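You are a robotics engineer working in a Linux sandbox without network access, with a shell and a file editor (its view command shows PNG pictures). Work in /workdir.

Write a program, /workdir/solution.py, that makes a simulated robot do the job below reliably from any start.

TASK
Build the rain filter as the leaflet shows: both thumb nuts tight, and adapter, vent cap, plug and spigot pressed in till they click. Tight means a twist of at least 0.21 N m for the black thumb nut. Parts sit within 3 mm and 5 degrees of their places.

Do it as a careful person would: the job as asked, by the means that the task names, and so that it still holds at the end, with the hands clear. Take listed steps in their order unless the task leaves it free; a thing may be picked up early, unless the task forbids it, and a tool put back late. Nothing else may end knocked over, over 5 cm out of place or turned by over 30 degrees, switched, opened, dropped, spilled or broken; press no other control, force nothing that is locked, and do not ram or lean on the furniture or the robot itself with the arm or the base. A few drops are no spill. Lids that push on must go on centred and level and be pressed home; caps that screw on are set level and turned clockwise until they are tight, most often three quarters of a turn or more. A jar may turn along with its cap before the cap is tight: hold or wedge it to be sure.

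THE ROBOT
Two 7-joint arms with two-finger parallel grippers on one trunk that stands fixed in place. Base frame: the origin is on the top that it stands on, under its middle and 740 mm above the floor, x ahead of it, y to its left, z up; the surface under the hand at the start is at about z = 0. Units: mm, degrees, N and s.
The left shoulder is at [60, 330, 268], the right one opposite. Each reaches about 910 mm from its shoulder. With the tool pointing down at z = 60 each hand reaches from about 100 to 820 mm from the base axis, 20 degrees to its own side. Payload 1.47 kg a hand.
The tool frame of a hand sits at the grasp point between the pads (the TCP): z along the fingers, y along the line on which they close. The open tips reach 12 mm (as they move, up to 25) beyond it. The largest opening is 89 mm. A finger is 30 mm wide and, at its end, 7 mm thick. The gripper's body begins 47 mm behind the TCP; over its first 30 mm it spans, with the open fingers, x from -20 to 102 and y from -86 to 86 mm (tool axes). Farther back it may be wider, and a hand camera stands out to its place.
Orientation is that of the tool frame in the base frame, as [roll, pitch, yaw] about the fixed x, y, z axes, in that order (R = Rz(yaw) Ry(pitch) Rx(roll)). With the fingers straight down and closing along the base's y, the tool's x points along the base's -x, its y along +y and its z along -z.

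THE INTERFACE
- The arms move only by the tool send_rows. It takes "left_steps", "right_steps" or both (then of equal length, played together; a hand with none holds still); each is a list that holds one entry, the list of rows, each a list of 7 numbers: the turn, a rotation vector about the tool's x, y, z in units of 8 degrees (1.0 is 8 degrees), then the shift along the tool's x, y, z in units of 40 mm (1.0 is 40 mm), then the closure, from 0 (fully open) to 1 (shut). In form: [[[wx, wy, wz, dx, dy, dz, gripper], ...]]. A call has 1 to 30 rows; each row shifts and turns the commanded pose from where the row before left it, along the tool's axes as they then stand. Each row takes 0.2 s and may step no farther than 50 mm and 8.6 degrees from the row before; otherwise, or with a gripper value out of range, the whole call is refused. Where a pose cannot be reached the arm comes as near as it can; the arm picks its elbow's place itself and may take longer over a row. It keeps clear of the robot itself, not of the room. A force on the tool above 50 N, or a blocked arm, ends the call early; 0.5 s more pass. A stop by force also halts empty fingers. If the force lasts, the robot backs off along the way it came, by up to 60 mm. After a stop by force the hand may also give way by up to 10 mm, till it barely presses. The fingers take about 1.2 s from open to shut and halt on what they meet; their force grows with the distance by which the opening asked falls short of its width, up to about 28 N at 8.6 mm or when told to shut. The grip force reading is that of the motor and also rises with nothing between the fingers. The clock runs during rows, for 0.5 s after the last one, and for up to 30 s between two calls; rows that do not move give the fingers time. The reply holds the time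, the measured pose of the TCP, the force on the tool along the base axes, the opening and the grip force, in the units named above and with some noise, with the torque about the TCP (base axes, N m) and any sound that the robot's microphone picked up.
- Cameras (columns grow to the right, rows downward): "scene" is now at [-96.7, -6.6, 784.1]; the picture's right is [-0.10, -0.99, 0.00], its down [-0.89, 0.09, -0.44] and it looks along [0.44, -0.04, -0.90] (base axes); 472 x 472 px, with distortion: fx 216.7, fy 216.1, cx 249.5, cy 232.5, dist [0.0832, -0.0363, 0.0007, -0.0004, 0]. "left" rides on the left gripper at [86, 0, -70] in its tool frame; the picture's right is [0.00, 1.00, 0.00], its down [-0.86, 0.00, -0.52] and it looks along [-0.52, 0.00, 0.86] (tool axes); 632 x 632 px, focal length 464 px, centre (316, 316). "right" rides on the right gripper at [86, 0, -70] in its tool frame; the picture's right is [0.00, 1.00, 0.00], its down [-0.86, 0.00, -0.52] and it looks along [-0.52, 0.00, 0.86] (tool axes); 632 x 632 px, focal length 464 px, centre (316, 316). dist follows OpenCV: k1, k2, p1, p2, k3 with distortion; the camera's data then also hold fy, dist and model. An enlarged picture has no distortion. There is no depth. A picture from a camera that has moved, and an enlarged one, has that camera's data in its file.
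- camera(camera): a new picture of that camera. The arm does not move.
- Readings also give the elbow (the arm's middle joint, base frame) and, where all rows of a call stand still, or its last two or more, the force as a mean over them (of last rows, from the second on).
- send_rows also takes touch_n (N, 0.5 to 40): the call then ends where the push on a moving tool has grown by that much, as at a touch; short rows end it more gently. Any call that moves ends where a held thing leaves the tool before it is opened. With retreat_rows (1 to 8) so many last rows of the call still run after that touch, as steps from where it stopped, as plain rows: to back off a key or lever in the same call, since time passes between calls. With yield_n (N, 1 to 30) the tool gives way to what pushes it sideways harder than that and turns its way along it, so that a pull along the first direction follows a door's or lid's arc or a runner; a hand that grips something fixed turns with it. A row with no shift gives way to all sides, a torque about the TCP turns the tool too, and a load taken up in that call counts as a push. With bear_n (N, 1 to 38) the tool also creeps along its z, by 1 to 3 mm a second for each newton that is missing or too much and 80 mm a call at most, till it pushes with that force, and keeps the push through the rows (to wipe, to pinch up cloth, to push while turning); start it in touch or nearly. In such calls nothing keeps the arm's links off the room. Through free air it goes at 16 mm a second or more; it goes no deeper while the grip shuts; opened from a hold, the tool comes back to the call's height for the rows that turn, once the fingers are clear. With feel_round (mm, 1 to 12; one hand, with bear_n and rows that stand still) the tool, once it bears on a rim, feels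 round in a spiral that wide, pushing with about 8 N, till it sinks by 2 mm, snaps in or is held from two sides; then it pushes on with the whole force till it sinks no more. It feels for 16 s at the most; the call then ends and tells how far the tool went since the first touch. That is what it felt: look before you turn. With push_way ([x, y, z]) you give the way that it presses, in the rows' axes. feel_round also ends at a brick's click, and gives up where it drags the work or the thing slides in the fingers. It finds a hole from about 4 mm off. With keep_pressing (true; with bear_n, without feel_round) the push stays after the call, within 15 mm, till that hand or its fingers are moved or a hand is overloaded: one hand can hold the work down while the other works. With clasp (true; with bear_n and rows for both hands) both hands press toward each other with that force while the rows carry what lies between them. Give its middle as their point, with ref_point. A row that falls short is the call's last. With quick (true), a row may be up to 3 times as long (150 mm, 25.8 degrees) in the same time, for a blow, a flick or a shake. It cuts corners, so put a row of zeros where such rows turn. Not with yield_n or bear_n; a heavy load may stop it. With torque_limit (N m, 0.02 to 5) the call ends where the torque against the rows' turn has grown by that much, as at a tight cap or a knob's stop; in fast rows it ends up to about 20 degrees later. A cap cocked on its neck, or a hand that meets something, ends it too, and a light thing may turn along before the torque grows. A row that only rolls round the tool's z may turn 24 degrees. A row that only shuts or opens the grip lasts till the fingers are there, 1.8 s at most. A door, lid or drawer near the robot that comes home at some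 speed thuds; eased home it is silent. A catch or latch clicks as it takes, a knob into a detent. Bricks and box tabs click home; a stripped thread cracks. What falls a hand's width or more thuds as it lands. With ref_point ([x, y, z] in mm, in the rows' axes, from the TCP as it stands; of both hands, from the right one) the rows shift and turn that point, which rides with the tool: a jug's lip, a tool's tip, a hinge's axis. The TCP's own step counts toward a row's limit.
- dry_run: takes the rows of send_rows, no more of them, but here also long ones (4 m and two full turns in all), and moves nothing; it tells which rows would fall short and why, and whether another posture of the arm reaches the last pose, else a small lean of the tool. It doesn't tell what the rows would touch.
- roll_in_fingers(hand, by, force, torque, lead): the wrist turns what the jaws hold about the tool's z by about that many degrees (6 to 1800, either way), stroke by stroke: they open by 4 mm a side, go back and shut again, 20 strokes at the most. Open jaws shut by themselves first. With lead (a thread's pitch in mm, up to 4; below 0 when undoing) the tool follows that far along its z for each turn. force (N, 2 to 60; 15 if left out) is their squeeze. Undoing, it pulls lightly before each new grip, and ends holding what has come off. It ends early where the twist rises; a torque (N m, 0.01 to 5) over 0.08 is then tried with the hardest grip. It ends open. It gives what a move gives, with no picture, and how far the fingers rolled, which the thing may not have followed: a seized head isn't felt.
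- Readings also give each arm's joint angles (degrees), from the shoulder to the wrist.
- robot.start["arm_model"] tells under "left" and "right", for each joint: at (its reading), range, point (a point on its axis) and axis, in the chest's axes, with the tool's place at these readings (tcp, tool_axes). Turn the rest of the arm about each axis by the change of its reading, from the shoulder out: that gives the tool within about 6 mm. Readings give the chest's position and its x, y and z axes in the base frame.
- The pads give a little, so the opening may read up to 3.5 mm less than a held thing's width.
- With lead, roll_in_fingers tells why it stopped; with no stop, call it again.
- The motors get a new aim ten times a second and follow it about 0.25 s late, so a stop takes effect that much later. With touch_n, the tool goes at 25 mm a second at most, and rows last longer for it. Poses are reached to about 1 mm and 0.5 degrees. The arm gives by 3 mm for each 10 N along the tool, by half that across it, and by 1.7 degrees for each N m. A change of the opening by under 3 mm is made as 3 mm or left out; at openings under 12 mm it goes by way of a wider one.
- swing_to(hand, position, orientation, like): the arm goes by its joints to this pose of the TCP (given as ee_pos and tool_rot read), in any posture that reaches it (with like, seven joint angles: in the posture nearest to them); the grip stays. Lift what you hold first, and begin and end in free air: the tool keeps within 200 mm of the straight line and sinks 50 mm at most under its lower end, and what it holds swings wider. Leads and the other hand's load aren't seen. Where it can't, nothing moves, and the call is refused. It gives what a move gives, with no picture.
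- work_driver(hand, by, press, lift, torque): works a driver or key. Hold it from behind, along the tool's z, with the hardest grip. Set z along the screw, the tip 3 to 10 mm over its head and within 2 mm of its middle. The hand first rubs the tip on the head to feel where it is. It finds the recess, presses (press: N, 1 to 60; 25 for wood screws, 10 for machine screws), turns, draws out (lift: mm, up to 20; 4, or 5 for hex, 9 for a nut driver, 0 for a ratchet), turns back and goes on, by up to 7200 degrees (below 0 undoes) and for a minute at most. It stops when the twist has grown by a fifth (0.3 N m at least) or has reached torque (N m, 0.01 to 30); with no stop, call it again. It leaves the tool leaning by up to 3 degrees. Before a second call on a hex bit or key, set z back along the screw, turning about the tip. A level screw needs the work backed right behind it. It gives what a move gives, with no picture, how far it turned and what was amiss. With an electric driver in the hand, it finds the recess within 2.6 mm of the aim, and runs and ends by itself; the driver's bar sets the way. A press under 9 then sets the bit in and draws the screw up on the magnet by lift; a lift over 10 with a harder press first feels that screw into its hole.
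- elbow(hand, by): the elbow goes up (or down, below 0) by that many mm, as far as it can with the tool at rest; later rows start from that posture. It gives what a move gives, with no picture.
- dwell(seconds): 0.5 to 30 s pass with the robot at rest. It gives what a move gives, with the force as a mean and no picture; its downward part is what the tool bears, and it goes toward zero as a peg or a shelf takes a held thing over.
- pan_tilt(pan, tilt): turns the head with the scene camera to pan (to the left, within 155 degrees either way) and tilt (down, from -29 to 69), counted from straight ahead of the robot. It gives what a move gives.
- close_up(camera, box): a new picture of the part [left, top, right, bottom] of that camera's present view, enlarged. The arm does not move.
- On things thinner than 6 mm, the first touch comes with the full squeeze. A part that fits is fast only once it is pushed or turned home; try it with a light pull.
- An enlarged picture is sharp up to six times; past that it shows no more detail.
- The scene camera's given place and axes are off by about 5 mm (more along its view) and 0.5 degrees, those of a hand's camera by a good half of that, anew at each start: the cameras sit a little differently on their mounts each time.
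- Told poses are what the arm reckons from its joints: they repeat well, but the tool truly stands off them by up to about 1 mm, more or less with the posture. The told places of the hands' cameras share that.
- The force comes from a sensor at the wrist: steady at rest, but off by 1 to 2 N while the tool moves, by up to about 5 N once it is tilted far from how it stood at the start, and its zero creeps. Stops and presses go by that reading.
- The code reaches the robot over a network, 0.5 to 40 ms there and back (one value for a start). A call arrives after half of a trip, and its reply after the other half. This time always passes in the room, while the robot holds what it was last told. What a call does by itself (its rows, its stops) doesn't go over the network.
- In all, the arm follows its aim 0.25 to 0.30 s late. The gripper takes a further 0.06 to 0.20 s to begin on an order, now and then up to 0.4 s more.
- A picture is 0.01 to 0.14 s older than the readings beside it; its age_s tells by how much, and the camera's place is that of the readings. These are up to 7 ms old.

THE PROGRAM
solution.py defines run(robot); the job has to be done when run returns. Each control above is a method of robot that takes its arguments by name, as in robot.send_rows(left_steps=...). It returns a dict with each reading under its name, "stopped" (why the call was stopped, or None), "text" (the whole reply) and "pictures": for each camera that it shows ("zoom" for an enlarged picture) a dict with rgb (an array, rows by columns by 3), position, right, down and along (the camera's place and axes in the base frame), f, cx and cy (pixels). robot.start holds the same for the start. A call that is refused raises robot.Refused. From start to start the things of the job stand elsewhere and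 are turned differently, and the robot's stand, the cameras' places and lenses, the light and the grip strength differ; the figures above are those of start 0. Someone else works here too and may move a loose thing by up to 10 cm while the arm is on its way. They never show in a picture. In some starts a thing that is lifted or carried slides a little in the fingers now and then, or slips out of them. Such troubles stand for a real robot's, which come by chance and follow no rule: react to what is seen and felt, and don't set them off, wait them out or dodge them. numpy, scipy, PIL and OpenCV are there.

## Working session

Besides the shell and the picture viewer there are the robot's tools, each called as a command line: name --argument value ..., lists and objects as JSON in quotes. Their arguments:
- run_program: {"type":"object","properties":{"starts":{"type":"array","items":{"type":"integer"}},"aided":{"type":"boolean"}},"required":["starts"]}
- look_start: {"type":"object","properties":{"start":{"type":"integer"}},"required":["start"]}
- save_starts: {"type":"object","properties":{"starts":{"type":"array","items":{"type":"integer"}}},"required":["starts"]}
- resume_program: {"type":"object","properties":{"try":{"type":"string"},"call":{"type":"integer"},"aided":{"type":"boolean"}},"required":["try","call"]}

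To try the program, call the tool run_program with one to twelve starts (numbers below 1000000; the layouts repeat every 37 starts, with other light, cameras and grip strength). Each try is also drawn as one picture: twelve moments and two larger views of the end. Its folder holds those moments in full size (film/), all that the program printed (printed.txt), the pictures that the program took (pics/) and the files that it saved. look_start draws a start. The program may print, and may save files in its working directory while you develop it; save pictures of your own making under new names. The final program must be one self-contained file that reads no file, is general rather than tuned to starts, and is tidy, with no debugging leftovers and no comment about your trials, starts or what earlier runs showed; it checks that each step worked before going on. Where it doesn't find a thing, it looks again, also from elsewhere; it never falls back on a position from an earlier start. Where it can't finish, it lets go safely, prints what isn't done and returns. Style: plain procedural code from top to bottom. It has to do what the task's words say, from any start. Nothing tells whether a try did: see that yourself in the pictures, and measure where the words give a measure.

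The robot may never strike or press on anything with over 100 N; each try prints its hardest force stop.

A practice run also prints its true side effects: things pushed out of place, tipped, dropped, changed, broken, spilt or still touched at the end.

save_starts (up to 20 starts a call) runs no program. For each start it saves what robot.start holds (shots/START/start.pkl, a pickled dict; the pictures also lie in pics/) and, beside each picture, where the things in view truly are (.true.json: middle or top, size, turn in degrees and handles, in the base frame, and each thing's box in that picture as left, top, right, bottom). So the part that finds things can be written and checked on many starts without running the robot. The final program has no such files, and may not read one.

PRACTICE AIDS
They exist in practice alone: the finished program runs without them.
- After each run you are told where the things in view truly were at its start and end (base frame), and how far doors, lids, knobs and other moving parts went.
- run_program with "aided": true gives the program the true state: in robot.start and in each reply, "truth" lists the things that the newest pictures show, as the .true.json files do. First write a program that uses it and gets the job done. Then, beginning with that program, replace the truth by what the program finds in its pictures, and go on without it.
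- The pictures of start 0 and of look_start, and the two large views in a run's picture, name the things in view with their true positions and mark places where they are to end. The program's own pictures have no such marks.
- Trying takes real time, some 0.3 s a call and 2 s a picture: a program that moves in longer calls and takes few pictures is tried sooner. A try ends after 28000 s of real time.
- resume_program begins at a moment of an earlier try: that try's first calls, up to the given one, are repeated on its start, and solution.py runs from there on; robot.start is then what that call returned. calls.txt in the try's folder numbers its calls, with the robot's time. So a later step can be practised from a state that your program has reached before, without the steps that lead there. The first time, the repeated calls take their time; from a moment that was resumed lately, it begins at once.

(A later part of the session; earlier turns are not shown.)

```bash
cd /workdir && cat src/a_geometry.py src/b_shapes.py
```

```text
from types import SimpleNamespace

import cv2
import numpy as np
from scipy import ndimage
from scipy.optimize import least_squares
from scipy.sparse.csgraph import dijkstra
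from scipy.spatial.transform import Rotation

UP = np.array([0.0, 0.0, 1.0])


# ---------------------------------------------------------------- poses (4 x 4, mm and degrees)

def frame(place=(0, 0, 0), axes=None):
    pose = np.eye(4)
    pose[:3, 3] = place
    if axes is not None:
        pose[:3, :3] = axes
    return pose


def shift(x=0.0, y=0.0, z=0.0):
    return frame((x, y, z))


def turn(x=0.0, y=0.0, z=0.0):
    """The pose that turns by this rotation vector."""
    return frame(axes=cv2.Rodrigues(np.radians([float(x), float(y), float(z)]))[0])


def inverse(pose):
    return frame(-pose[:3, :3].T @ pose[:3, 3], pose[:3, :3].T)


def carry(pose, points):
    return np.asarray(points, float) @ pose[:3, :3].T + pose[:3, 3]


def carry_each(poses, points):
    return points @ poses[:, :3, :3].transpose(0, 2, 1) + poses[:, None, :3, 3]


def turn_of(pose):
    return np.degrees(Rotation.from_matrix(pose[:3, :3]).as_rotvec())


def nudged(pose, by):
    """The pose shifted by by[:3] and turned by by[3:], both in its own axes."""
    return pose @ shift(*by[:3]) @ turn(*by[3:])


def unit(v):
    return v / np.maximum(np.linalg.norm(v, axis=-1, keepdims=True), 1e-9)


def heading(v):
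    return np.degrees(np.arctan2(v[1], v[0]))


# ---------------------------------------------------------------- shapes: lists of prisms

def prism(half_x, half_y, low, high, corner=0.0, wall=0.0, at=None, edges=True):
    """An upright prism on a rounded rectangle; hollow if it has a wall."""
    at = np.eye(4) if at is None else at
    return dict(half=np.array([half_x, half_y, (high - low) / 2]), corner=corner, wall=wall,
                at=at @ shift(z=(low + high) / 2), edges=edges)


def block(xs, ys, zs, **more):
    middle = shift(np.mean(xs), np.mean(ys))
    return prism(np.ptp(xs) / 2, np.ptp(ys) / 2, min(zs), max(zs), at=middle, **more)


def rod(radius, low, high, bore=0.0, **more):
    return prism(radius, radius, low, high, radius, radius - bore if bore else 0.0, **more)


def ball(radius, at=None):
    return rod(radius, -radius, radius, at=at, edges="ball")


def placed(shape, pose):
    return [dict(solid, at=pose @ solid["at"]) for solid in shape]


def distance(shape, points):
    """Signed distance of each point from the shape."""
    points = np.asarray(points, np.float32)
    nearest = np.full(points.shape[:-1], 1e3, np.float32)
    for solid in shape:
        at = solid["at"].astype(np.float32)
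        local = np.abs((points - at[:3, 3]) @ at[:3, :3]) - solid["half"].astype(np.float32)
        x, y, z = local[..., 0] + solid["corner"], local[..., 1] + solid["corner"], local[..., 2]
        if solid["edges"] == "ball":
            nearest = np.minimum(nearest, np.sqrt(x * x + y * y + (z + solid["corner"]) ** 2) - solid["corner"])
            continue
        side = np.hypot(np.maximum(x, 0), np.maximum(y, 0)) + np.minimum(np.maximum(x, y), 0) - solid["corner"]
        if solid["wall"]:
            side = np.abs(side + solid["wall"] / 2) - solid["wall"] / 2
        away = np.hypot(np.maximum(side, 0), np.maximum(z, 0)) + np.minimum(np.maximum(side, z), 0)
        nearest = np.minimum(nearest, away)
    return nearest


def clearance(shape, points, radii=0.0, enough=30.0):
    """For each set of points (or balls), its least distance from the shape, up to enough."""
    flat = np.asarray(points, np.float32).reshape(-1, 3)
    gaps = np.full(len(flat), 1e3, np.float32)
    low, high, beyond = flat.min(0), flat.max(0), enough + np.max(radii)
    x, y, z = flat.T.copy()
    for solid in shape:
        middle, reach = solid["at"][:3, 3], np.abs(solid["at"][:3, :3]) @ solid["half"] + beyond
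        if (middle + reach > low).all() and (middle - reach < high).all():
            near = np.flatnonzero((np.abs(x - float(middle[0])) < reach[0]) & (np.abs(y - float(middle[1])) < reach[1])
                                  & (np.abs(z - float(middle[2])) < reach[2]))
            gaps[near] = np.minimum(gaps[near], distance([solid], flat[near]))
    return np.minimum((gaps.reshape(np.shape(points)[:-1]) - radii).min(-1), enough)


def loop(half_x, half_y, corner, step):
    """Points and tangents round a rounded rectangle."""
    points, tangents = [], []
    for k in range(4):
        out = np.array([np.cos(k * np.pi / 2), np.sin(k * np.pi / 2)])
        along = np.array([-out[1], out[0]])
        reach, span = ((half_x, half_y - corner), (half_y, half_x - corner))[k % 2]
        count = int(round(2 * span / step))
        for s in (np.arange(count) + 0.5) / max(count, 1) * 2 - 1:
            points.append(out * reach + along * span * s)
            tangents.append(along)
        count = int(np.ceil(corner * np.pi / 2 / step))
        for a in (np.arange(count) + 0.5) / max(count, 1) * np.pi / 2:
            points.append(out * (reach - corner + corner * np.cos(a)) + along * (span + corner * np.sin(a)))
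            tangents.append(along * np.cos(a) - out * np.sin(a))
    return np.reshape(points, (-1, 2)), np.reshape(tangents, (-1, 2))


def outline(shape, eye, step):
    """Points and tangents on the edges of a shape, and on its contours as seen from eye."""
    points, tangents = [], []
    for solid in shape:
        if not solid["edges"]:
            continue
        (half_x, half_y, half_z), corner, wall = solid["half"], solid["corner"], solid["wall"]
        seen_from = carry(inverse(solid["at"]), eye)
        own, ways = [], []
        if solid["edges"] == "ball":
            far = np.linalg.norm(seen_from)
            ring, way = loop(*[half_x * np.sqrt(1 - (half_x / far) ** 2)] * 3, step)
            across = unit(np.cross(seen_from, [0.6, 0.8, 0.0]))
            plane = np.array([across, np.cross(seen_from / far, across)])
            own, ways = [ring @ plane + seen_from * (half_x / far) ** 2], [way @ plane]
        else:
            for inset in (0.0, wall) if wall else (0.0,):
                ring, way = loop(half_x - inset, half_y - inset, max(corner - inset, 0), step)
                for z in {"top": [half_z], "bottom": [-half_z], "sides": []}.get(solid["edges"], [-half_z, half_z]):
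                    own.append(np.c_[ring, np.full(len(ring), z)])
                    ways.append(np.c_[way, np.zeros(len(ring))])
            posts = []
            if corner == 0:
                posts = [(half_x * a, half_y * b) for a in (-1, 1) for b in (-1, 1)]
            elif corner == half_x == half_y and np.hypot(*seen_from[:2]) > corner:
                graze = np.arccos(corner / np.hypot(*seen_from[:2]))
                bearing = np.arctan2(seen_from[1], seen_from[0])
                posts = [(corner * np.cos(a), corner * np.sin(a)) for a in (bearing - graze, bearing + graze)]
            count = int(round(2 * half_z / step)) if solid["edges"] in (True, "sides") else 0
            for post in posts if count else []:
                own.append(np.c_[np.tile(post, (count, 1)), ((np.arange(count) + 0.5) / count * 2 - 1) * half_z])
                ways.append(np.tile(UP, (count, 1)))
        if own:
            points.append(carry(solid["at"], np.vstack(own)))
            tangents.append(np.vstack(ways) @ solid["at"][:3, :3].T)
    return np.vstack(points), np.vstack(tangents)


def in_sight(points, eye, shape):
    """Which points the shape does not hide from eye."""
    if not len(points):
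        return np.zeros(0, bool)
    middle = points.mean(0)
    line = np.linspace(middle, eye, 12)
    beam = np.linspace(np.linalg.norm(points - middle, axis=1).max(), 0, 12) + np.linalg.norm(eye - middle) / 20
    apart = np.linalg.norm(np.array([solid["at"][:3, 3] for solid in shape])[:, None] - line, axis=2) - beam
    shape = [solid for solid, gap in zip(shape, apart.min(1)) if gap < np.linalg.norm(solid["half"])]
    way = unit(eye - points)
    whole = np.linalg.norm(eye - points, axis=1)
    gone = np.full(len(points), 0.6)
    free = np.ones(len(points), bool)
    for k in range(20):
        active = np.flatnonzero(free & (gone < whole - 5))
        if not len(active):
            break
        gap = distance(shape, points[active] + way[active] * gone[active, None])
        free[active] = gap > -0.08
        gone[active] += np.maximum(gap, 0.6 + 0.25 * k)
    return free


# ---------------------------------------------------------------- what the things look like

RIM = 95.0                     # top of the housing's walls
FLOOR = 20.0                   # its inner floor
STAND_TOP = 50.0               # where the lid lies at first
BASKET_Y, BALL_Y, STUD_Y = 72.0, -82.0, 138.0
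PORTS = {"plug": shift(-61, BASKET_Y, 42) @ turn(y=-90), "spigot": shift(-61, BALL_Y, 60) @ turn(y=-90)}
NUTS = ("first nut", "second nut")
SLOTS = {"weir plate": 20.0, "coarse screen": -10.0, "fine screen": -40.0}
NUT_PITCH, NUT_TRAVEL = 1.25, 7.5
# In the leaflet's order: what takes the part, its pose there at the first touch, how deep it goes in, from how far it comes.
SEATS = {
    "basket": ("housing", shift(0, BASKET_Y, FLOOR), 14, 85),
    "ball": ("housing", shift(0, BALL_Y, FLOOR + 18), 8, 70),
    **{name: ("housing", shift(0, y, FLOOR), RIM - FLOOR, 100) for name, y in SLOTS.items()},
    "lid": ("housing", shift(z=RIM), 20, 45),
    **{name: ("housing", shift(0, side * STUD_Y, RIM + 5 + NUT_TRAVEL), 7, 35) for name, side in zip(NUTS, (1, -1))},
    "adapter": ("lid", shift(0, BASKET_Y, 8.3), 14, 35),
    "vent cap": ("lid", shift(0, BALL_Y, 7.3), 10, 35),
    **{name: ("housing", port @ shift(z=1.8), 12, 20) for name, port in PORTS.items()},
}

HOUSING = [prism(49, 114, 0, RIM, wall=4.1, edges="top"), prism(45, 110, 0, FLOOR, edges=False),
           rod(30, 0, 30, 27.7, at=shift(y=BASKET_Y), edges="top"), rod(23.55, 0, 46, 21.2, at=shift(y=BALL_Y), edges="top"),
           *[rod(13, -13, 0, 9.6, at=port, edges="top") for port in PORTS.values()],
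           *[block((-11.7, 11.7), (side * 114, side * 149.8), (0, 94.2), edges="top") for side in (-1, 1)],
           *[block((-11.6, 11.6), (side * 150, side * 171.8), (0, 4.4), edges="top") for side in (-1, 1)],
           *[rod(3.8, RIM, 114.5, at=shift(y=side * STUD_Y), edges="sides") for side in (-1, 1)],
           *[block((side * 39.5, side * 46), (-46.5, 26.5), (0, RIM), edges=False) for side in (-1, 1)]]
LID = [prism(49.2, 114, 0, 5, edges="top"), prism(5.2, 31.6, 5, 26.1, edges="top"), prism(6, 32, 5, 25, edges=False),
       rod(28, 5, 22.2, 25.5, at=shift(y=BASKET_Y), edges="top"), rod(6.4, 5, 17, at=shift(y=BALL_Y), edges="top"),
       *[block((-13.9, 13.9), (side * 114, side * 151.8), (0, 5), edges="top") for side in (-1, 1)],
       *[rod(4.75, 0, 5, at=shift(y=side * STUD_Y), edges="top") for side in (-1, 1)]]
PLATE = [prism(44, 3, 0, 72)]
NUT = [rod(14.65, 4, 16), rod(8, 0, 4), rod(4.3, 0, 16, edges="ends")]
STOPPER = [rod(13, 0, 22), rod(8, -10, 0, edges="sides"), rod(6.7, -13, -10, edges="bottom")]
SHAPES = {
    "housing": HOUSING, "lid": LID, "weir plate": PLATE, "coarse screen": PLATE, "fine screen": PLATE,
    "basket": [rod(28, 58, 72, 25.7), rod(24.3, 0, 8), rod(26, 8, 58, 24, edges=False)],
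    "ball": [ball(18)],
    "first nut": NUT, "second nut": NUT,
    "adapter": [prism(40.3, 28.9, 20, 43, 11, 2.6), rod(24.5, 0, 21.5, 20.5), rod(28.5, 20, 23, 22, edges=False),
                prism(40, 28.6, 20, 23, 11, 6, edges=False), *[block((side * 22, side * 36), (-24, 24), (20, 23), edges=False) for side in (-1, 1)]],
    "vent cap": [rod(12, 0, 16.3), rod(6.8, 0, 10, edges="bottom"), rod(5, 16, 18.6, edges=False)],
    "plug": STOPPER, "spigot": STOPPER + [rod(6.5, 22, 41), rod(3.9, -13, 41, edges="ends")],
    "stand": [prism(47, 100, 0, STAND_TOP)],
    "rack": [prism(52, 65, 0, 8, edges="top"), *[block((side * 45, side * 52), (-60, 60), (8, 30), edges="top") for side in (-1, 1)],
             *[rod(3.5, 8, 9, at=shift(y=y), edges="top") for y in (-20, 20)]],
    "board": [prism(104.8, 69.8, 0, 8, edges="top"), rod(12.5, 8, 11, 10, at=shift(67.5, 36), edges="top"),
              *[rod(3.5, 8, 16.5, at=shift(5, y), edges="top") for y in (-36, 36)],
              *[block((-85, -52), (y - 2, y + 2), (8, 12.5), edges="top") for y in (-44, -28, 28, 44)]],
    "leaflet": [prism(148, 210, -3, 0, at=turn(y=-63) @ shift(148), edges="top"), block((20, 193), (-210, 210), (0, 30), edges=False)],
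}
SHAPES["neighbours"] = [block((-150, 600), (-1400, -455), (0, 45)), block((-150, 600), (-1400, -560), (0, 120)),
                        block((220, 600), (-1400, -470), (0, 270)), block((-300, 600), (400, 1400), (0, 60))]
SHAPES["anything"] = [block((130, 740), (-1400, 1400), (0, 130)), block((220, 740), (-1400, 1400), (0, 275))]
BENCH = [block((-500, 1500), (-2000, 2000), (-100, 0)), block((735, 900), (-2000, 2000), (0, 1500))]
STAND = [rod(50, 0, 50), rod(36, 50, 85), block((-80, 67), (-32, 32), (80, 103)),
         rod(16, 0, 720, at=shift(-12, 0, 100) @ turn(y=-9)), block((-160, -70), (-45, 45), (740, 830)),
         *[rod(radius, 0, top, at=shift(60, y)) for y in (-330, 330) for radius, top in ((64, 22), (50, 160))]]
# The robot keeps its hands, taken as a few balls, out of these columns round its arms' feet.
ARM_BASES = [rod(radius, low, high, at=shift(60, y))
             for y in (-330, 330) for radius, low, high in ((70, 0, 200), (78, 200, 330))]
HULL_PLACES = np.array([(0, 0, 18), (0, 0, -100), (0, 0, -150), (0, -75, -45), (0, 75, -45), (108, 0, -75)])
HULL_RADII = np.array([23, 54, 54, 2, 2, 6])


def tip_reach(opening):
    """How far the finger tips reach beyond the TCP."""
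    return np.sqrt(53 ** 2 - (opening / 2 - 9.6) ** 2) - 28.1


def pad_shape(opening):
    """The finger tips as the hand's camera sees them."""
    solids = []
    for side in (-1, 1):
        at = shift(0, side * opening / 2, tip_reach(opening) - 19.9) @ turn(x=-90 * side)
        solids += [prism(14.65, 18.63, 0, 2, 3, at=at), prism(15.65, 18.3, 2, 7, 1.2, at=at, edges="top")]
    return solids


def finger_shape(opening):
    tip, inner = tip_reach(opening), opening / 2
    knuckle = np.array([np.interp(opening, (0, 45, 89), (51, 70, 86)), np.interp(opening, (0, 45, 89), (-37, -49, -66))])
    solids = []
    for side in (-1, 1):
        link = (knuckle - (inner + 13, tip - 43)) * (side, 1)
        at = shift(0, side * (inner + 13), tip - 43) @ turn(x=-np.degrees(np.arctan2(link[0], link[1])))
        solids += [block((-15.3, 15.3), (side * inner, side * (inner + 7)), (tip - 41, tip)),
                   block((-9, 9), (side * (inner + 7), side * (inner + 13)), (tip - 41, tip - 10), edges=False),
                   block((-15, 15), (side * (inner + 3), side * (inner + 15)), (-50, tip - 41), edges=False),
                   block((-8, 8), (0, side * 12), (0, np.hypot(*link)), edges=False) | dict(at=at @ shift(0, side * 6, np.hypot(*link) / 2))]
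    return solids


def hand_shape(opening):
    return finger_shape(opening) + [prism(26, 52, -85, -47, 10), prism(36, 52, -150, -85, 25), rod(40, -200, -150),
                                    block((-57, -28), (-17, 17), (-119, -79)),
                                    prism(14, 14, -13, 13, at=shift(91, 0, -80) @ turn(y=-31)),
                                    prism(30, 6, -6, 6, at=shift(58, 0, -104) @ turn(y=-31))]


def skin(shape, step):
    """Points spread over the surface of a shape."""
    points = []
    for solid in shape:
        half_x, half_y, half_z = solid["half"]
        ring = np.vstack([loop(half_x, half_y, solid["corner"], step)[0],
                          [(a * half_x, b * half_y) for a in (-1, 1) for b in (-1, 1)] if not solid["corner"] else np.zeros((0, 2))])
        layers = [np.c_[ring, np.full(len(ring), z)] for z in np.linspace(-half_z, half_z, int(half_z / step) + 2)]
        if solid["edges"] == "ball":
            layers = [np.c_[ring * np.cos(a), np.full(len(ring), half_z * np.sin(a))] for a in np.linspace(-1.5, 1.5, 9)]
        points.append(carry(solid["at"], np.vstack(layers)))
    return np.vstack(points)
```

```bash
cd /workdir && cat src/c_arm.py src/d_moves.py
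```

```text
# ---------------------------------------------------------------- the arms' geometry

JOINT_MARGIN = np.array([8, 6, 8, 4, 8, 6, 18])
JOINT_WEIGHT = np.array([1, 1.2, 0.8, 0.8, 0.5, 0.5, 0.25])
PARKED = np.array([-150.0, -20, 0, 110, 0, 90, 0])


def chain(arm, angles):
    """For each row of joint angles, how each of the seven links stands against the start."""
    change = np.radians(np.atleast_2d(angles) - arm["at"])
    links, total = [], np.eye(4)
    for k in range(7):
        cross = np.cross(np.eye(3), arm["axis"][k])
        step = np.tile(np.eye(4), (len(change), 1, 1))
        step[:, :3, :3] += np.sin(change[:, k, None, None]) * cross + (1 - np.cos(change[:, k, None, None])) * (cross @ cross)
        step[:, :3, 3] = arm["point"][k] - step[:, :3, :3] @ arm["point"][k]
        total = total @ step
        links.append(total)
    return np.stack(links, 1)


def tool_poses(arm, angles):
    return chain(arm, angles)[:, 6] @ arm["tool"]


def describe_arm(start, hand):
    """Joint axes and a string of balls that wraps the links, as they stand at the start."""
    model = start["arm_model"][hand]
    chest = frame(start["chest position"], np.transpose(start["chest axes"]))
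    point, axis = carry(chest, model["point"]), unit(np.array(model["axis"]) @ chest[:3, :3].T)
    arm = dict(at=np.array(model["at"]), range=np.array(model["range"]), point=point, axis=axis,
               tool=frame(start[hand + "_ee_pos"], Rotation.from_euler("xyz", start[hand + "_tool_rot"], degrees=True).as_matrix()))
    arm["clockwise"] = np.sign(axis[6] @ arm["tool"][:3, 2])
    shoulder, top, elbow, wrist, knuckle = point[1], point[2], point[3], point[4], point[6]
    upper, fore = unit(top - shoulder), axis[4] * np.sign(axis[4] @ (wrist - elbow))
    bend = wrist - fore * (fore @ (wrist - elbow))
    side = 1 if hand == "right" else -1
    shoulder_side, elbow_side, wrist_side = side * axis[1], -side * axis[3], side * axis[5]
    spans = [(0, shoulder - 120 * UP, shoulder, 47),
             (1, shoulder + 80 * shoulder_side, shoulder + 75 * shoulder_side + 70 * upper, 48),
             (1, shoulder + 55 * shoulder_side + 100 * upper, shoulder + 150 * upper, 47),
             (2, shoulder + 190 * upper, elbow, 46),
             (3, elbow + 70 * elbow_side, bend + 60 * elbow_side + 60 * fore, 44),
             (3, bend + 40 * elbow_side + 90 * fore, bend + 140 * fore, 44),
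             (4, bend + 180 * fore, wrist - 100 * fore, 42),
             (4, wrist - 70 * fore + 30 * wrist_side, wrist + 45 * wrist_side, 36),
             (5, wrist, knuckle, 42), (5, knuckle, knuckle - 105 * arm["tool"][:3, 2], 42)]
    balls = []
    for link, begin, end, radius in spans:
        for part in np.linspace(0, 1, int(np.linalg.norm(end - begin) / 45) + 2):
            balls.append([link, radius, *(begin + part * (end - begin))])
    balls = np.array(balls)
    arm.update(ball_link=balls[:, 0].astype(int), ball_radius=balls[:, 1], ball_place=balls[:, 2:])
    return arm


def link_balls(arm, angles):
    links = chain(arm, angles)[:, arm["ball_link"]]
    return np.einsum("nbij,bj->nbi", links[..., :3, :3], arm["ball_place"]) + links[..., :3, 3]


def solve_angles(arm, poses, angles, pull=0.1, rounds=45):
    """From these angles, joint angles that give each pose, and whether they do. A pull keeps the elbow up."""
    angles = np.array(angles, float)
    low, high = arm["range"][:, 0] + JOINT_MARGIN, arm["range"][:, 1] - JOINT_MARGIN
    for k in range(rounds):
        links = chain(arm, angles)
        tools = links[:, 6] @ arm["tool"]
        axes = np.einsum("njab,jb->nja", links[..., :3, :3], arm["axis"])
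        points = np.einsum("njab,jb->nja", links[..., :3, :3], arm["point"]) + links[..., :3, 3]
        slopes = np.concatenate([np.cross(axes, tools[:, None, :3, 3] - points) / 250, axes], 2).transpose(0, 2, 1)
        twist = Rotation.from_matrix(poses[:, :3, :3] @ tools[:, :3, :3].transpose(0, 2, 1)).as_rotvec()
        miss = np.c_[(poses[:, :3, 3] - tools[:, :3, 3]) / 250, twist]
        size = np.linalg.norm(miss, axis=1)
        if not np.any(pull) and size.max() < 2e-4:
            break
        drift = -np.radians(angles) * (0, 0, 1, 0, 0.15, 0, 0) * pull * (k < rounds - 10)
        wanted = miss * np.minimum(1, 0.5 / np.maximum(size, 1e-9))[:, None] - np.einsum("nij,nj->ni", slopes, drift)
        stiffness = slopes @ slopes.transpose(0, 2, 1) + np.eye(6) * (1e-4 + 0.02 * np.minimum(size, 1))[:, None, None]
        step = np.einsum("nij,ni->nj", slopes, np.linalg.solve(stiffness, wanted[..., None])[..., 0]) + drift
        angles = np.clip(angles + np.degrees(step), low, high)
    return angles, size < 1e-3


def first_angles(arm, poses):
    """A rough posture for each pose: facing it, elbow up, the wrist rolled about right."""
    wrists = poses[:, :3, 3] - 250 * poses[:, :3, 2] - arm["point"][1]
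    angles = np.tile([0.0, 0, 0, 100, 0, 80, 0], (len(poses), 1))
    angles[:, 0] = np.degrees(np.arctan2(wrists[:, 1], wrists[:, 0])) * np.sign(arm["axis"][0, 2])
    links = chain(arm, angles)[:, 6]
    twist = Rotation.from_matrix(poses[:, :3, :3] @ (links @ arm["tool"])[:, :3, :3].transpose(0, 2, 1)).as_quat(canonical=True)
    along = np.einsum("ni,ni->n", twist[:, :3], links[:, :3, :3] @ arm["axis"][6])
    angles[:, 6] = np.degrees(2 * np.arctan2(along, twist[:, 3]))
    return angles


def awkwardness(arm, angles):
    """A cost for postures near the joints' ends, with the elbow swung out or with the arm stretched."""
    room = np.minimum(angles - arm["range"][:, 0], arm["range"][:, 1] - angles)
    return ((np.maximum(1 - room / (30, 25, 30, 22, 30, 25, 45), 0) ** 2).sum(-1) * 4
            + (angles[..., 2] / 60) ** 2 + np.maximum(1 - angles[..., 3] / 60, 0) * 4)


# ---------------------------------------------------------------- moving an arm

HANDS = ("left", "right")
OPEN = 88.8
STILL = [0.0] * 6
HARDEST_PUSH = 47.0


class Trouble(Exception):
    """A step did not work."""


def call(job, control, **arguments):
    """Call the robot, and note its readings and whether something clicked."""
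    try:
        reply = getattr(job.robot, control)(**arguments)
    except job.robot.Refused as refusal:
        raise Trouble(f"{control} was refused: {refusal}")
    job.now = job.now if control == "camera" else reply
    job.clicked |= "snap" in str(reply.get("heard"))
    return reply


def tool(job, hand):
    return frame(job.now[hand + "_ee_pos"], Rotation.from_euler("xyz", job.now[hand + "_tool_rot"], degrees=True).as_matrix())


def posture(job, hand):
    return np.array(job.now[hand + "_joint angles"], float)


def width(job, hand):
    return job.now[hand + "_grip_width"]


def force(job, hand):
    return np.array(job.now.get(hand + "_mean force", job.now[hand + "_force"]), float)


def other(hand):
    return HANDS[hand == "left"]


def room(job, without=()):
    """The shape of everything that stands about."""
    return BENCH + STAND + [solid for name, pose in job.places.items() if name not in without
                            for solid in placed(SHAPES[name], pose)]


def arm_shape(job, hand, angles):
    arm = job.arms[hand]
    balls = [ball(radius + 22, frame(place)) for radius, place in zip(arm["ball_radius"], link_balls(arm, angles)[0])]
    return balls + placed(hand_shape(OPEN), tool_poses(arm, angles)[0])


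def hand_points(opening, step):
    solids = hand_shape(opening)
    return np.vstack([skin(solids[:8], step), skin(solids[8:], 14)])


def link_room(arm, angles, obstacles):
    """How far the links stay from the obstacles, and the hand from the robot itself, in each posture."""
    balls, moving = link_balls(arm, angles), arm["ball_link"] > 0
    inner = arm["ball_link"] < 3
    hull = carry_each(tool_poses(arm, angles), HULL_PLACES)
    own = np.linalg.norm(hull[:, :, None] - balls[:, None, inner], axis=-1) - arm["ball_radius"][inner]
    return np.min([clearance(obstacles, balls[:, moving], arm["ball_radius"][moving]),
                   (own.min(2) - HULL_RADII).min(1) - 10, clearance(ARM_BASES, hull, HULL_RADII)], 0)


def reach(job, hand, poses, obstacles):
    """For each tool pose, the posture and its cost (infinite where there is none)."""
    arm = job.arms[hand]
    seeds = first_angles(arm, poses)
    seeds = np.vstack([seeds, seeds + (-45, -30, 45, 30, 0, 0, 0), seeds + (45, -30, -45, 30, 0, 0, 0)])
    angles, arrived = solve_angles(arm, np.tile(poses, (3, 1, 1)), seeds, pull=np.repeat([[0.15], [0.0], [0.0]], len(poses), 0))
    cost = np.full(len(angles), np.inf)
    if arrived.any():
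        free = link_room(arm, angles[arrived], obstacles)
        cost[arrived] = np.where(free > 8, awkwardness(arm, angles[arrived]) + (30 - free) / 10, np.inf)
    best = cost.reshape(3, -1).argmin(0) * len(poses) + np.arange(len(poses))
    return angles[best], cost[best]


def follow(job, hand, angles, poses):
    """The postures in which the arm passes through these poses from these angles on, or None."""
    postures = []
    for pose in poses:
        angles, arrived = solve_angles(job.arms[hand], pose[None], np.atleast_2d(angles), pull=0, rounds=25)
        if not arrived[0]:
            return None
        postures.append(angles[0])
    return np.array(postures)


def shortest_way(stops, open_way, blocked):
    """The shortest chain of stops from the first to the second whose legs are all open; or None."""
    lengths, tested = np.linalg.norm((stops[:, None] - stops) * JOINT_WEIGHT, axis=2) + 12, set()
    for a, b in blocked:
        lengths[a, b] = lengths[b, a] = 0
    for attempt in range(1500):
        before, order = dijkstra(lengths, indices=1, return_predecessors=True)[1], [0]
        while before[order[-1]] >= 0:
            order.append(before[order[-1]])
        if len(order) == 1:
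            return None
        for a, b in set(zip(order, order[1:])) - tested:
            if not open_way(stops[a], stops[b]):
                lengths[a, b] = lengths[b, a] = 0
                blocked.append((a, b))
                break
            tested.add((a, b))
        else:
            return stops[order]


def route(job, goal):
    """Postures that lead the working arm clear of everything to the goal posture."""
    hand = job.working
    arm, ends = job.arms[hand], np.array([posture(job, hand), goal])
    obstacles = room(job) + arm_shape(job, other(hand), posture(job, other(hand)))
    points = hand_points(width(job, hand), 10)
    if job.held:
        points = np.vstack([points, carry(job.held.pose, skin(SHAPES[job.held.name], 10))])

    def room_at(angles):
        return np.minimum(link_room(arm, angles, obstacles), clearance(obstacles, carry_each(tool_poses(arm, angles), points)))

    at_ends, end_poses = room_at(ends), tool_poses(arm, ends)

    def free(angles):
        return room_at(angles) >= np.minimum(18, (at_ends - 1.5 + 0.4 * np.abs(angles[:, None] - ends).max(2)).min(1))

    def open_way(a, b):
        path = np.linspace(a, b, int(np.abs((b - a) * JOINT_WEIGHT).max() / 1.5) + 2)
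        return free(path[::5]).all() and free(path).all()

    if open_way(*ends):
        return ends
    near = [shift(z=height) @ end_poses for height in (35, 70, 130, 220)] + [end_poses @ shift(z=-back) for back in (40, 90)]
    pairs = [solve_angles(arm, poses, ends, pull=0.05)[0] for poses in near]
    pairs += [ends * (1, 0, 0, 0, 0, 0, 1) + PARKED * (0, 1, 1, 1, 1, 1, 0)]
    plain, stops, blocked = np.vstack(pairs + [pair.mean(0) for pair in pairs]), ends, []
    for scatter in (0, 4, 7, 10, 14):
        more = np.clip(plain + job.chance.normal(0, scatter, plain.shape) / JOINT_WEIGHT, *(arm["range"].T * 0.97))
        stops = np.vstack([stops, more[free(more)]])
        if (way := shortest_way(stops, open_way, blocked)) is not None:
            return way
    raise Trouble(f"no free way for the {hand} arm")


def swing(job, angles):
    """Swing the working arm straight to a posture; where the robot declines, lead the tool along the same way."""
    hand = job.working
    *between, pose = tool_poses(job.arms[hand], np.linspace(posture(job, hand), angles, 5)[1:])
    try:
        reply = call(job, "swing_to", hand=hand, position=pose[:3, 3].tolist(), like=angles.tolist(),
                     orientation=Rotation.from_matrix(pose[:3, :3]).as_euler("xyz", degrees=True).tolist())
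    except Trouble:
        for stop in [*between, pose]:
            glide(job, stop)
    else:
        if reply["stopped"]:
            raise Trouble(f"the {hand} arm was stopped: {reply['stopped']}")


def travel(job, goal):
    """Bring the working arm through free air to a posture."""
    stops, job.way_back = route(job, goal), None
    for begin, end in zip(stops, stops[1:]):
        legs = np.abs((end - begin) / (55, 45, 55, 55, 90, 70, 150)).max()
        for angles in np.linspace(begin, end, int(np.ceil(legs)) + 1)[1:] if legs > 0.005 else []:
            swing(job, angles)


def park(job, hand):
    job.working = hand
    if np.abs(posture(job, hand) - PARKED).max() > 8:
        travel(job, PARKED)


def work_with(job, hand):
    park(job, other(hand))
    job.working = hand


def send(job, rows, **options):
    """Send the working hand rows of a turn (degrees) and a shift (mm), which may end with a new opening (mm);
    tell whether something stopped them."""
    hand, steps = job.working, []
    for row in rows:
        job.openings[hand] = float(np.clip(row[6], 0, OPEN)) if len(row) > 6 else job.openings[hand]
        steps.append([*(np.array(row[:6], float) / (8, 8, 8, 40, 40, 40)).tolist(), 1 - job.openings[hand] / OPEN])
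    return bool(call(job, "send_rows", **{hand + "_steps": [steps]}, **options)["stopped"])


def rows_to(begin, end, step):
    """Rows that take the tool along a straight line."""
    twist, way = turn_of(inverse(begin) @ end), end[:3, 3] - begin[:3, 3]
    count = int(min(28, max(np.linalg.norm(way) / step, np.linalg.norm(twist) / 6) + 1))
    return [[*twist / count, *(begin @ turn(*twist * k / count))[:3, :3].T @ way / count] for k in range(count)]


def nudge(job, way):
    """Shift the tool a little along the base's axes, and let it come to rest."""
    return send(job, [[0, 0, 0, *tool(job, job.working)[:3, :3].T @ way], STILL, STILL])


def glide(job, pose, within=2.0):
    """Move the tool straight through free air to a pose, and correct until it is there."""
    for attempt in range(5):
        left_over = inverse(tool(job, job.working)) @ pose
        off = max(np.linalg.norm(left_over[:3, 3]), np.linalg.norm(turn_of(left_over)))
        if off < (within if attempt < 4 else 2.0):
            return
        rows = np.array(rows_to(tool(job, job.working), pose, 20.0)) * (1.0 if off > 1.5 else 0.6)
        if attempt < 4 and send(job, [*rows, STILL]):
            raise Trouble("the hand was stopped: " + job.now["stopped"])
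    raise Trouble("the hand fell short")


def feel_toward(job, pose, touch=5.0, step=3.0):
    """Move the tool slowly toward a pose till it touches something; give how far it stays short."""
    begin = tool(job, job.working)
    send(job, rows_to(begin, pose, step), touch_n=touch)
    return (pose[:3, 3] - tool(job, job.working)[:3, 3]) @ unit(pose[:3, 3] - begin[:3, 3])


def force_at_rest(job):
    send(job, [STILL] * 3)
    return force(job, job.working)


def ease(job, wanted):
    """Give way till the force on the tool is about as wanted."""
    for attempt in range(8):
        load = force(job, job.working) - wanted
        if np.linalg.norm(load) < 3.5:
            break
        nudge(job, load * 0.3)


def push_home(job, way, unloaded, furthest):
    """Push harder and harder, giving way to the sides, till something clicks or the tool has gone too far."""
    begin = tool(job, job.working)
    for stroke in range(30):
        load = force(job, job.working) - unloaded
        push = -load @ way
        if job.clicked or push > HARDEST_PUSH or (tool(job, job.working) - begin)[:3, 3] @ way > furthest:
            break
        if nudge(job, way * np.clip((HARDEST_PUSH + 1 - push) / 4, 0.8, 3.0) + (load + push * way) * 0.2):
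            break


def set_grip(job, opening):
    send(job, [[*STILL, opening]])
```

```bash
cd /workdir && cat src/e_grips.py src/f_fitting.py
```

```text
# ---------------------------------------------------------------- choosing a grip

def spins(count):
    return np.array([turn(z=360 * k / count) for k in range(count)])


def both_ways(*leans):
    return sorted({side * lean for lean in leans for side in (-1, 1)})


def grips_at(height, span, leans, depths, sides=(0,), across=turn(), cost=0.0, upright=0.0):
    """Grips on a point of a part's axis. The tool leans about the closing line; the point lies a depth
    behind the finger tips and a little to one side of their middle."""
    return [SimpleNamespace(span=span, lean=lean, cost=cost + abs(abs(lean) - upright) / 12 + rank * 0.8 + abs(side) / 3,
                            pose=shift(z=height) @ across @ turn(x=180) @ turn(y=lean) @ shift(side, 0, depth - tip_reach(span)))
            for lean in leans for rank, depth in enumerate(depths) for side in sides]


def end_grips(low, high):
    """Grips on the two ends of a part that lies on its side."""
    return grips_at((low + high) / 2, high - low, (0,), (6, 3), SIDES, turn(x=90), cost=8)


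LEANS, SIDES = both_ways(0, 12, 25, 38, 50, 65, 80, 90, 102, 115, 135, 160), both_ways(0, 7)
STOPPER_GRIPS = grips_at(20, 26, both_ways(45, 60, 70, 80, 90, 100, 115, 135), (8, 5, 2), upright=80)
# On the barb, with the fingers' edges just behind the spigot's shoulder, so that they can push it.
BARB = 14.0
BARB_GRIPS = [grip for lean, depths in ((90, (8, 5)), (80, (4,)), (70, (1,)), (60, (-3,))) for side in (-1, 1)
              for grip in grips_at(23.5, BARB, (side * lean,), depths, (side * 15.3,), cost=-5, upright=90)]
GRIPS = {
    "basket": grips_at(64, 56, LEANS, (9, 4)),
    "ball": grips_at(0, 36, (0,), (4,), SIDES),
    **{name: grips_at(62, 6, both_ways(0, 12, 25, 38), (8,)) for name in SLOTS},
    "lid": [grip for way in (-90, 90) for grip in grips_at(16, 12, both_ways(0, 12, 25), (9, 4), across=turn(z=way))],
    **{name: grips_at(10, 29.4, LEANS, (6, 3, 0), SIDES) + end_grips(0, 16) for name in NUTS},
    "adapter": grips_at(33, 57.8, LEANS, (11, 5)) + grips_at(33, 80.6, LEANS, (11,), across=turn(z=90), cost=3),
    "vent cap": grips_at(9, 24, LEANS, (5, 2, -1), SIDES) + end_grips(0, 18.6),
    "plug": STOPPER_GRIPS + end_grips(-13, 22), "spigot": BARB_GRIPS + STOPPER_GRIPS + end_grips(-13, 41),
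}
SYMMETRY = {name: spins(2) if name in SLOTS or name == "adapter" else spins(24) for name in GRIPS}
SYMMETRY["lid"] = spins(1)
SYMMETRY["ball"] = np.array([spin @ turn(x=x, y=y) for spin in spins(24)
                             for x, y in [(0, y) for y in both_ways(0, 8, 16, 30)] + [(x, 0) for x in both_ways(10)]])
HOVER, LIFT = 60.0, 70.0


def hand_options(job, name, pose, grip, obstacles, slacks, way_out):
    """The tool poses at which this grip fits on a part at a pose, the widest safe opening for each, and their costs."""
    poses = pose @ SYMMETRY[name] @ grip.pose
    poses = poses[poses[:, 2, 2] < -0.12]
    if not len(poses):
        return poses, np.zeros(0), np.zeros(0)
    margin, opening = np.full(len(poses), -np.inf), np.zeros(len(poses))
    floor, others = obstacles[:1], obstacles[1:]
    shut = carry_each(poses, hand_points(grip.span, 4))
    fits = np.flatnonzero((clearance(floor, shut, enough=8) > 2) & (clearance(others, shut, enough=8) > 1))
    for slack in slacks if len(fits) else []:
        wide = min(grip.span + slack, OPEN)
        points = hand_points(wide, 4)
        free = clearance(others, carry_each(poses[fits], np.vstack([points, points[::3] - (0, 0, 20), points[::3] - (0, 0, 45)])), enough=8)
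        free = np.minimum(free, clearance(others, shut[fits, ::2] + way_out, enough=8))
        free = np.minimum(free, (wide - grip.span) / 2 + 1 if slack else 8)
        better = free > margin[fits] + 0.3
        margin[fits[better]], opening[fits[better]] = free[better], wide
    poses, opening, margin = (each[margin > 0.7] for each in (poses, opening, margin))
    tilt = np.degrees(np.arccos(np.clip(-poses[:, 2, 2], -1, 1)))
    lines = carry_each(poses, np.linspace((0, 0, 15), (86, 0, -100), 30))
    lines = np.hstack([lines, carry_each(poses, np.linspace((0, 0, 15), (86, 0, -70), 30)) + 2 * way_out])
    blind = clearance(others, lines, enough=8) < 2 if len(poses) else 0
    failed = sum(np.abs((poses - failure)[:, :3] * (15, 15, 15, 0.2)).max((1, 2)) < 2 for failure in job.failures)
    return poses, opening, 8 / (margin + 0.5) + (tilt / 35) ** 2 + 5 * blind + 4 * failed


def best_option(job, hand, options, obstacles, way_out):
    """The cheapest of these options that the arm can reach and leave again, both backward and by the motions in
    way_out; or None."""
    poses, openings, costs = options
    obstacles, body = obstacles + arm_shape(job, other(hand), PARKED), skin(hand_shape(OPEN)[8:], 14)
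    for first in range(0, len(poses), 48):
        order = np.argsort(costs)[first:first + 48]
        angles, arm_costs = reach(job, hand, poses[order], obstacles)
        totals = costs[order] + arm_costs + np.abs(angles[:, 6]) / 200
        for k in np.argsort(totals)[:min(6, np.isfinite(totals).sum())]:
            pose = poses[order[k]]
            backed = follow(job, hand, angles[k], [pose @ shift(z=-back) for back in (HOVER / 2, HOVER)])
            lifted = follow(job, hand, angles[k], [motion @ pose for motion in way_out])
            if backed is None or lifted is None or link_room(job.arms[hand], np.vstack([backed, lifted]), obstacles).min() < 7.5:
                continue
            passed = np.array([pose, pose @ shift(z=-HOVER), way_out[-1] @ pose, shift(z=50) @ way_out[-1] @ pose])
            if clearance(obstacles, carry_each(passed, body), enough=5).min() > 3:
                return SimpleNamespace(hand=hand, pose=pose, opening=openings[order[k]], angles=angles[k], backed=backed[-1],
                                       lifted=lifted[-1], cost=totals[k] + (hand != job.working) * 0.4)
    return None


def takes_of(job, name, pose):
    """Each grip that takes a part from a pose, the plainest first, with the best option of each hand."""
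    obstacles = room(job, without=[name])
    for grip in sorted(GRIPS[name], key=lambda grip: grip.cost):
        options = hand_options(job, name, pose, grip, obstacles, (22.0, 13.0, 7.0), 40 * UP)
        for hand in HANDS:
            if take := best_option(job, hand, options, obstacles, [shift(z=LIFT / 2), shift(z=LIFT)]):
                yield grip, take


def backing(place, way, back, slant):
    """The motion that draws a part back from its place against the way in, swinging it aside by up to slant."""
    pivot = frame(place[:3, 3] + 4 * way)
    return pivot @ turn(z=slant * min(back / 10, 1)) @ inverse(pivot) @ frame(-way * back)


def plan_put(job, hand, name, grip, goal):
    """The best option for bringing a part in this grip to a goal; or None. The spigot can be pushed home by its
    barb only; where that leaves the hand no room before the port, it goes in on a slant."""
    pushed_in = name == "spigot" and goal.seat
    if pushed_in and grip.span != BARB:
        return None
    obstacles = room(job, without=[name])
    options = hand_options(job, name, goal.pose, grip, obstacles, (12.0, 6.0), -goal.way * goal.lead / 2)
    for slant in (0, -25, 25) if pushed_in else (0,):
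        way_out = [backing(goal.pose, goal.way, goal.lead * part, slant) for part in (0.3, 0.6, 1)]
        if option := best_option(job, hand, options, obstacles, way_out):
            option.slant = slant
            return option


def plan_move(job, name, takes, goal):
    """The best of these ways to take a part that also brings it to a goal; or None."""
    best = None
    for grip, take in takes:
        if best and best.cost < grip.cost + 3.5:
            break
        put = plan_put(job, take.hand, name, grip, goal)
        if put and (not best or grip.cost + take.cost + put.cost < best.cost):
            best = SimpleNamespace(grip=grip, take=take, cost=grip.cost + take.cost + put.cost)
    return best


def plan_reach(job, name, pose, grips, slacks, way_out):
    """The best hand and grip for working on a part that stays where it is."""
    obstacles, found = room(job, without=[name]), []
    for grip in grips:
        options = hand_options(job, name, pose, grip, obstacles, slacks, way_out)
        found += [(option.cost + grip.cost, option, grip) for hand in HANDS
                  if (option := best_option(job, hand, options, obstacles, [frame(way_out)]))]
    if not found:
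        raise Trouble("no hand reaches it")
    return min(found, key=lambda each: each[0])[1:]


# ---------------------------------------------------------------- fitting shapes to pictures

def picture_from(shot, eye, robot):
    """A picture with its brightness evened out, the camera's pose and the shape of the robot's parts that may be in it."""
    rgb = cv2.GaussianBlur(shot["rgb"].astype(np.float32), (0, 0), 0.7)
    return SimpleNamespace(rgb=rgb / max(np.median(rgb[::4, ::4]), 40), eye=eye, robot=robot, f=shot["f"],
                           middle=np.array([shot["cx"], shot["cy"]]) - 0.5, size=np.array(rgb.shape[1::-1]))


def project(picture, points):
    local = (points - picture.eye[:3, 3]) @ picture.eye[:3, :3]
    return local[..., :2] / np.maximum(local[..., 2:], 1e-3) * picture.f + picture.middle


def in_picture(picture, pixels):
    return ((pixels > 3) & (pixels < picture.size - 4)).all(-1)


def sample(image, pixels):
    return cv2.remap(image, pixels.astype(np.float32), None, cv2.INTER_LINEAR, borderMode=cv2.BORDER_REPLICATE)


def visible_outline(picture, shape, hiders, step=None):
    eye = picture.eye[:3, 3]
    points, tangents = outline(shape, eye, step or max(np.linalg.norm(shape[0]["at"][:3, 3] - eye) * 5 / picture.f, 1.2))
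    keep = in_picture(picture, project(picture, points))
    keep[keep] = in_sight(points[keep], eye, shape + hiders)
    return points[keep], tangents[keep]


def edge_profiles(picture, points, tangents, pose, reach):
    """How strong an edge lies at each half pixel across the outline, how the outline moves with the pose, and how
    much each point counts: more where few others run its way."""
    pixels = project(picture, points)
    along = unit(project(picture, points + 0.1 * tangents) - pixels)
    across = along[:, ::-1] * (-1, 1)
    line = pixels[:, None] + across[:, None] * np.arange(-reach - 0.5, reach + 0.6, 0.5)[:, None]
    values = sum(sample(picture.rgb, line + k * along[:, None]) for k in (-2, 0, 2)) / 3
    strength = np.linalg.norm(values[:, 2:] - values[:, :-2], axis=2)
    ways = [np.tile(axis, (len(points), 1)) for axis in pose[:3, :3].T]
    ways += [np.cross(np.radians(axis), points - pose[:3, 3]) for axis in pose[:3, :3].T]
    slopes = np.transpose([((project(picture, points + 0.01 * way) - pixels) * across).sum(1) / 0.01 for way in ways])
    rarity = (across @ np.linalg.inv(across.T @ across + 3 * np.eye(2)) * across).sum(1)
    return strength, slopes, 0.3 + 0.7 * rarity / max(rarity.mean(), 1e-9)


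def belief(strength):
    """From 0 to 1, how surely this is an edge."""
    return strength ** 2 / (strength ** 2 + 0.06 ** 2)


def rough_step(strength, slopes, counts, gone, spread):
    """By narrowing random tries, the step of the pose that puts most of the outline on edges."""
    rng, rows, reach = np.random.default_rng(0), np.arange(len(slopes)), strength.shape[1] // 2
    mean, scatter = np.zeros(6), np.diag(spread ** 2)
    ridges = belief(strength) * (strength >= ndimage.maximum_filter1d(strength, 3))
    for blur in (5, 3.5, 2.5, 2):
        near = ndimage.gaussian_filter1d(ndimage.maximum_filter1d(ridges, int(blur) * 2 - 1), blur / 2)
        near[:, [0, -1]] = near.mean()
        tries = np.vstack([mean, rng.multivariate_normal(mean, scatter, 900)])
        hits = near[rows, np.clip(np.rint(2 * tries @ slopes.T).astype(int) + reach, 0, 2 * reach)]
        best = tries[np.argsort(0.012 * (((gone + tries) / spread) ** 2).sum(1) - hits @ counts / len(counts))[:40]]
        mean, scatter = best[0], np.cov(best.T)
    return mean


def nearest_edges(strength):
    """For each profile, the offset of the edge that counts and the belief in it."""
    reach, rows = strength.shape[1] // 2, np.arange(len(strength))
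    offsets = np.arange(1 - reach, reach) / 2
    before, here, after = strength[:, :-2], strength[:, 1:-1], strength[:, 2:]
    ridges = here * (here >= before) * (here > after)
    best = (ridges * np.exp(-(offsets / reach * 3) ** 2)).argmax(1)
    a, b, c = before[rows, best], here[rows, best], after[rows, best]
    return offsets[best] + np.clip(0.25 * (a - c) / np.minimum(a - 2 * b + c, -1e-9), -0.3, 0.3), belief(ridges[rows, best])


def fit(sights, pose, spread, search=12):
    """The pose, within about spread of this one, at which a shape's outline lies on the edges in pictures, and the
    share of the outline that does. Each sight is a picture, the shape and what else may hide it."""
    spread, gone, share = np.array(spread, float), np.zeros(6), 0.0
    for reach in ([search] if search else []) + [3, 2, 2]:
        if reach > 2:
            traced, outlines = pose, [(picture, *visible_outline(picture, placed(shape, pose), hiders)) for picture, shape, hiders in sights]
        since = pose @ inverse(traced)
        profiles = [edge_profiles(picture, carry(since, points), tangents @ since[:3, :3].T, pose, reach)
                    for picture, points, tangents in outlines if len(points)]
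        if sum(len(profile[0]) for profile in profiles) < 10:
            return pose, 0.0
        strength, slopes, counts = (np.concatenate(part) for part in zip(*profiles))
        if reach > 3:
            step = rough_step(strength, slopes, counts, gone, spread)
        else:
            (offsets, sure), step = nearest_edges(strength), np.zeros(6)
            for k in range(8):
                weight = counts * sure / (1 + ((offsets - slopes @ step) / (reach * 0.3)) ** 2) * min(0.5, 60 / len(sure))
                step = np.linalg.solve((slopes.T * weight) @ slopes + np.diag(spread ** -2.0), (slopes.T * weight) @ offsets - gone / spread ** 2)
            share = np.mean(counts * sure * np.exp(-((offsets - slopes @ step) / 1.2) ** 2))
        pose, gone = nudged(pose, step), gone + step
    return pose, share


def edge_images(picture):
    """For eight directions, how much more each place has an edge that runs that way than any other; at half size."""
    small = cv2.resize(picture.rgb, None, fx=0.5, fy=0.5, interpolation=cv2.INTER_AREA)
    across, down = np.gradient(small, axis=(1, 0))
    ways = np.array([belief(np.linalg.norm(down * float(np.cos(a)) - across * float(np.sin(a)), axis=2) / 2)
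                     for a in np.arange(8) * np.pi / 8])
    blur = max(1.3, 1.2 * picture.f / picture.eye[2, 3])
    return [cv2.GaussianBlur(way, (0, 0), blur) * blur for way in ways - ways.mean(0)]


def sweep(pictures, shape, poses, xs, ys, step, from_above=False):
    """Each pose shifted over the bench to where most of the shape's outline lies on edges, with a score for it."""
    offsets = np.stack(np.meshgrid(xs, ys, [0]), -1).reshape(-1, 1, 3)
    scores = np.zeros((len(poses), len(offsets)))
    for picture in pictures:
        edges = np.array(edge_images(picture))
        for row, pose in zip(scores, poses):
            solids, eye = placed(shape, pose), pose[:3, 3] + 900 * UP if from_above else picture.eye[:3, 3]
            points, tangents = outline(solids, eye, step)
            seen = in_sight(points, eye, solids)
            along = (project(picture, points + tangents) - project(picture, points))[seen]
            way = np.rint(np.arctan2(along[:, 1], along[:, 0]) / np.pi * 8).astype(int) % 8
            pixels = project(picture, offsets + points[seen])
            cells = np.clip(pixels / 2, 0, picture.size // 2 - 1).astype(int)
            row += (edges[way, cells[..., 1], cells[..., 0]] * in_picture(picture, pixels)).mean(1)
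    return [(frame(offsets[row.argmax(), 0]) @ pose, row.max()) for row, pose in zip(scores, poses)]
```

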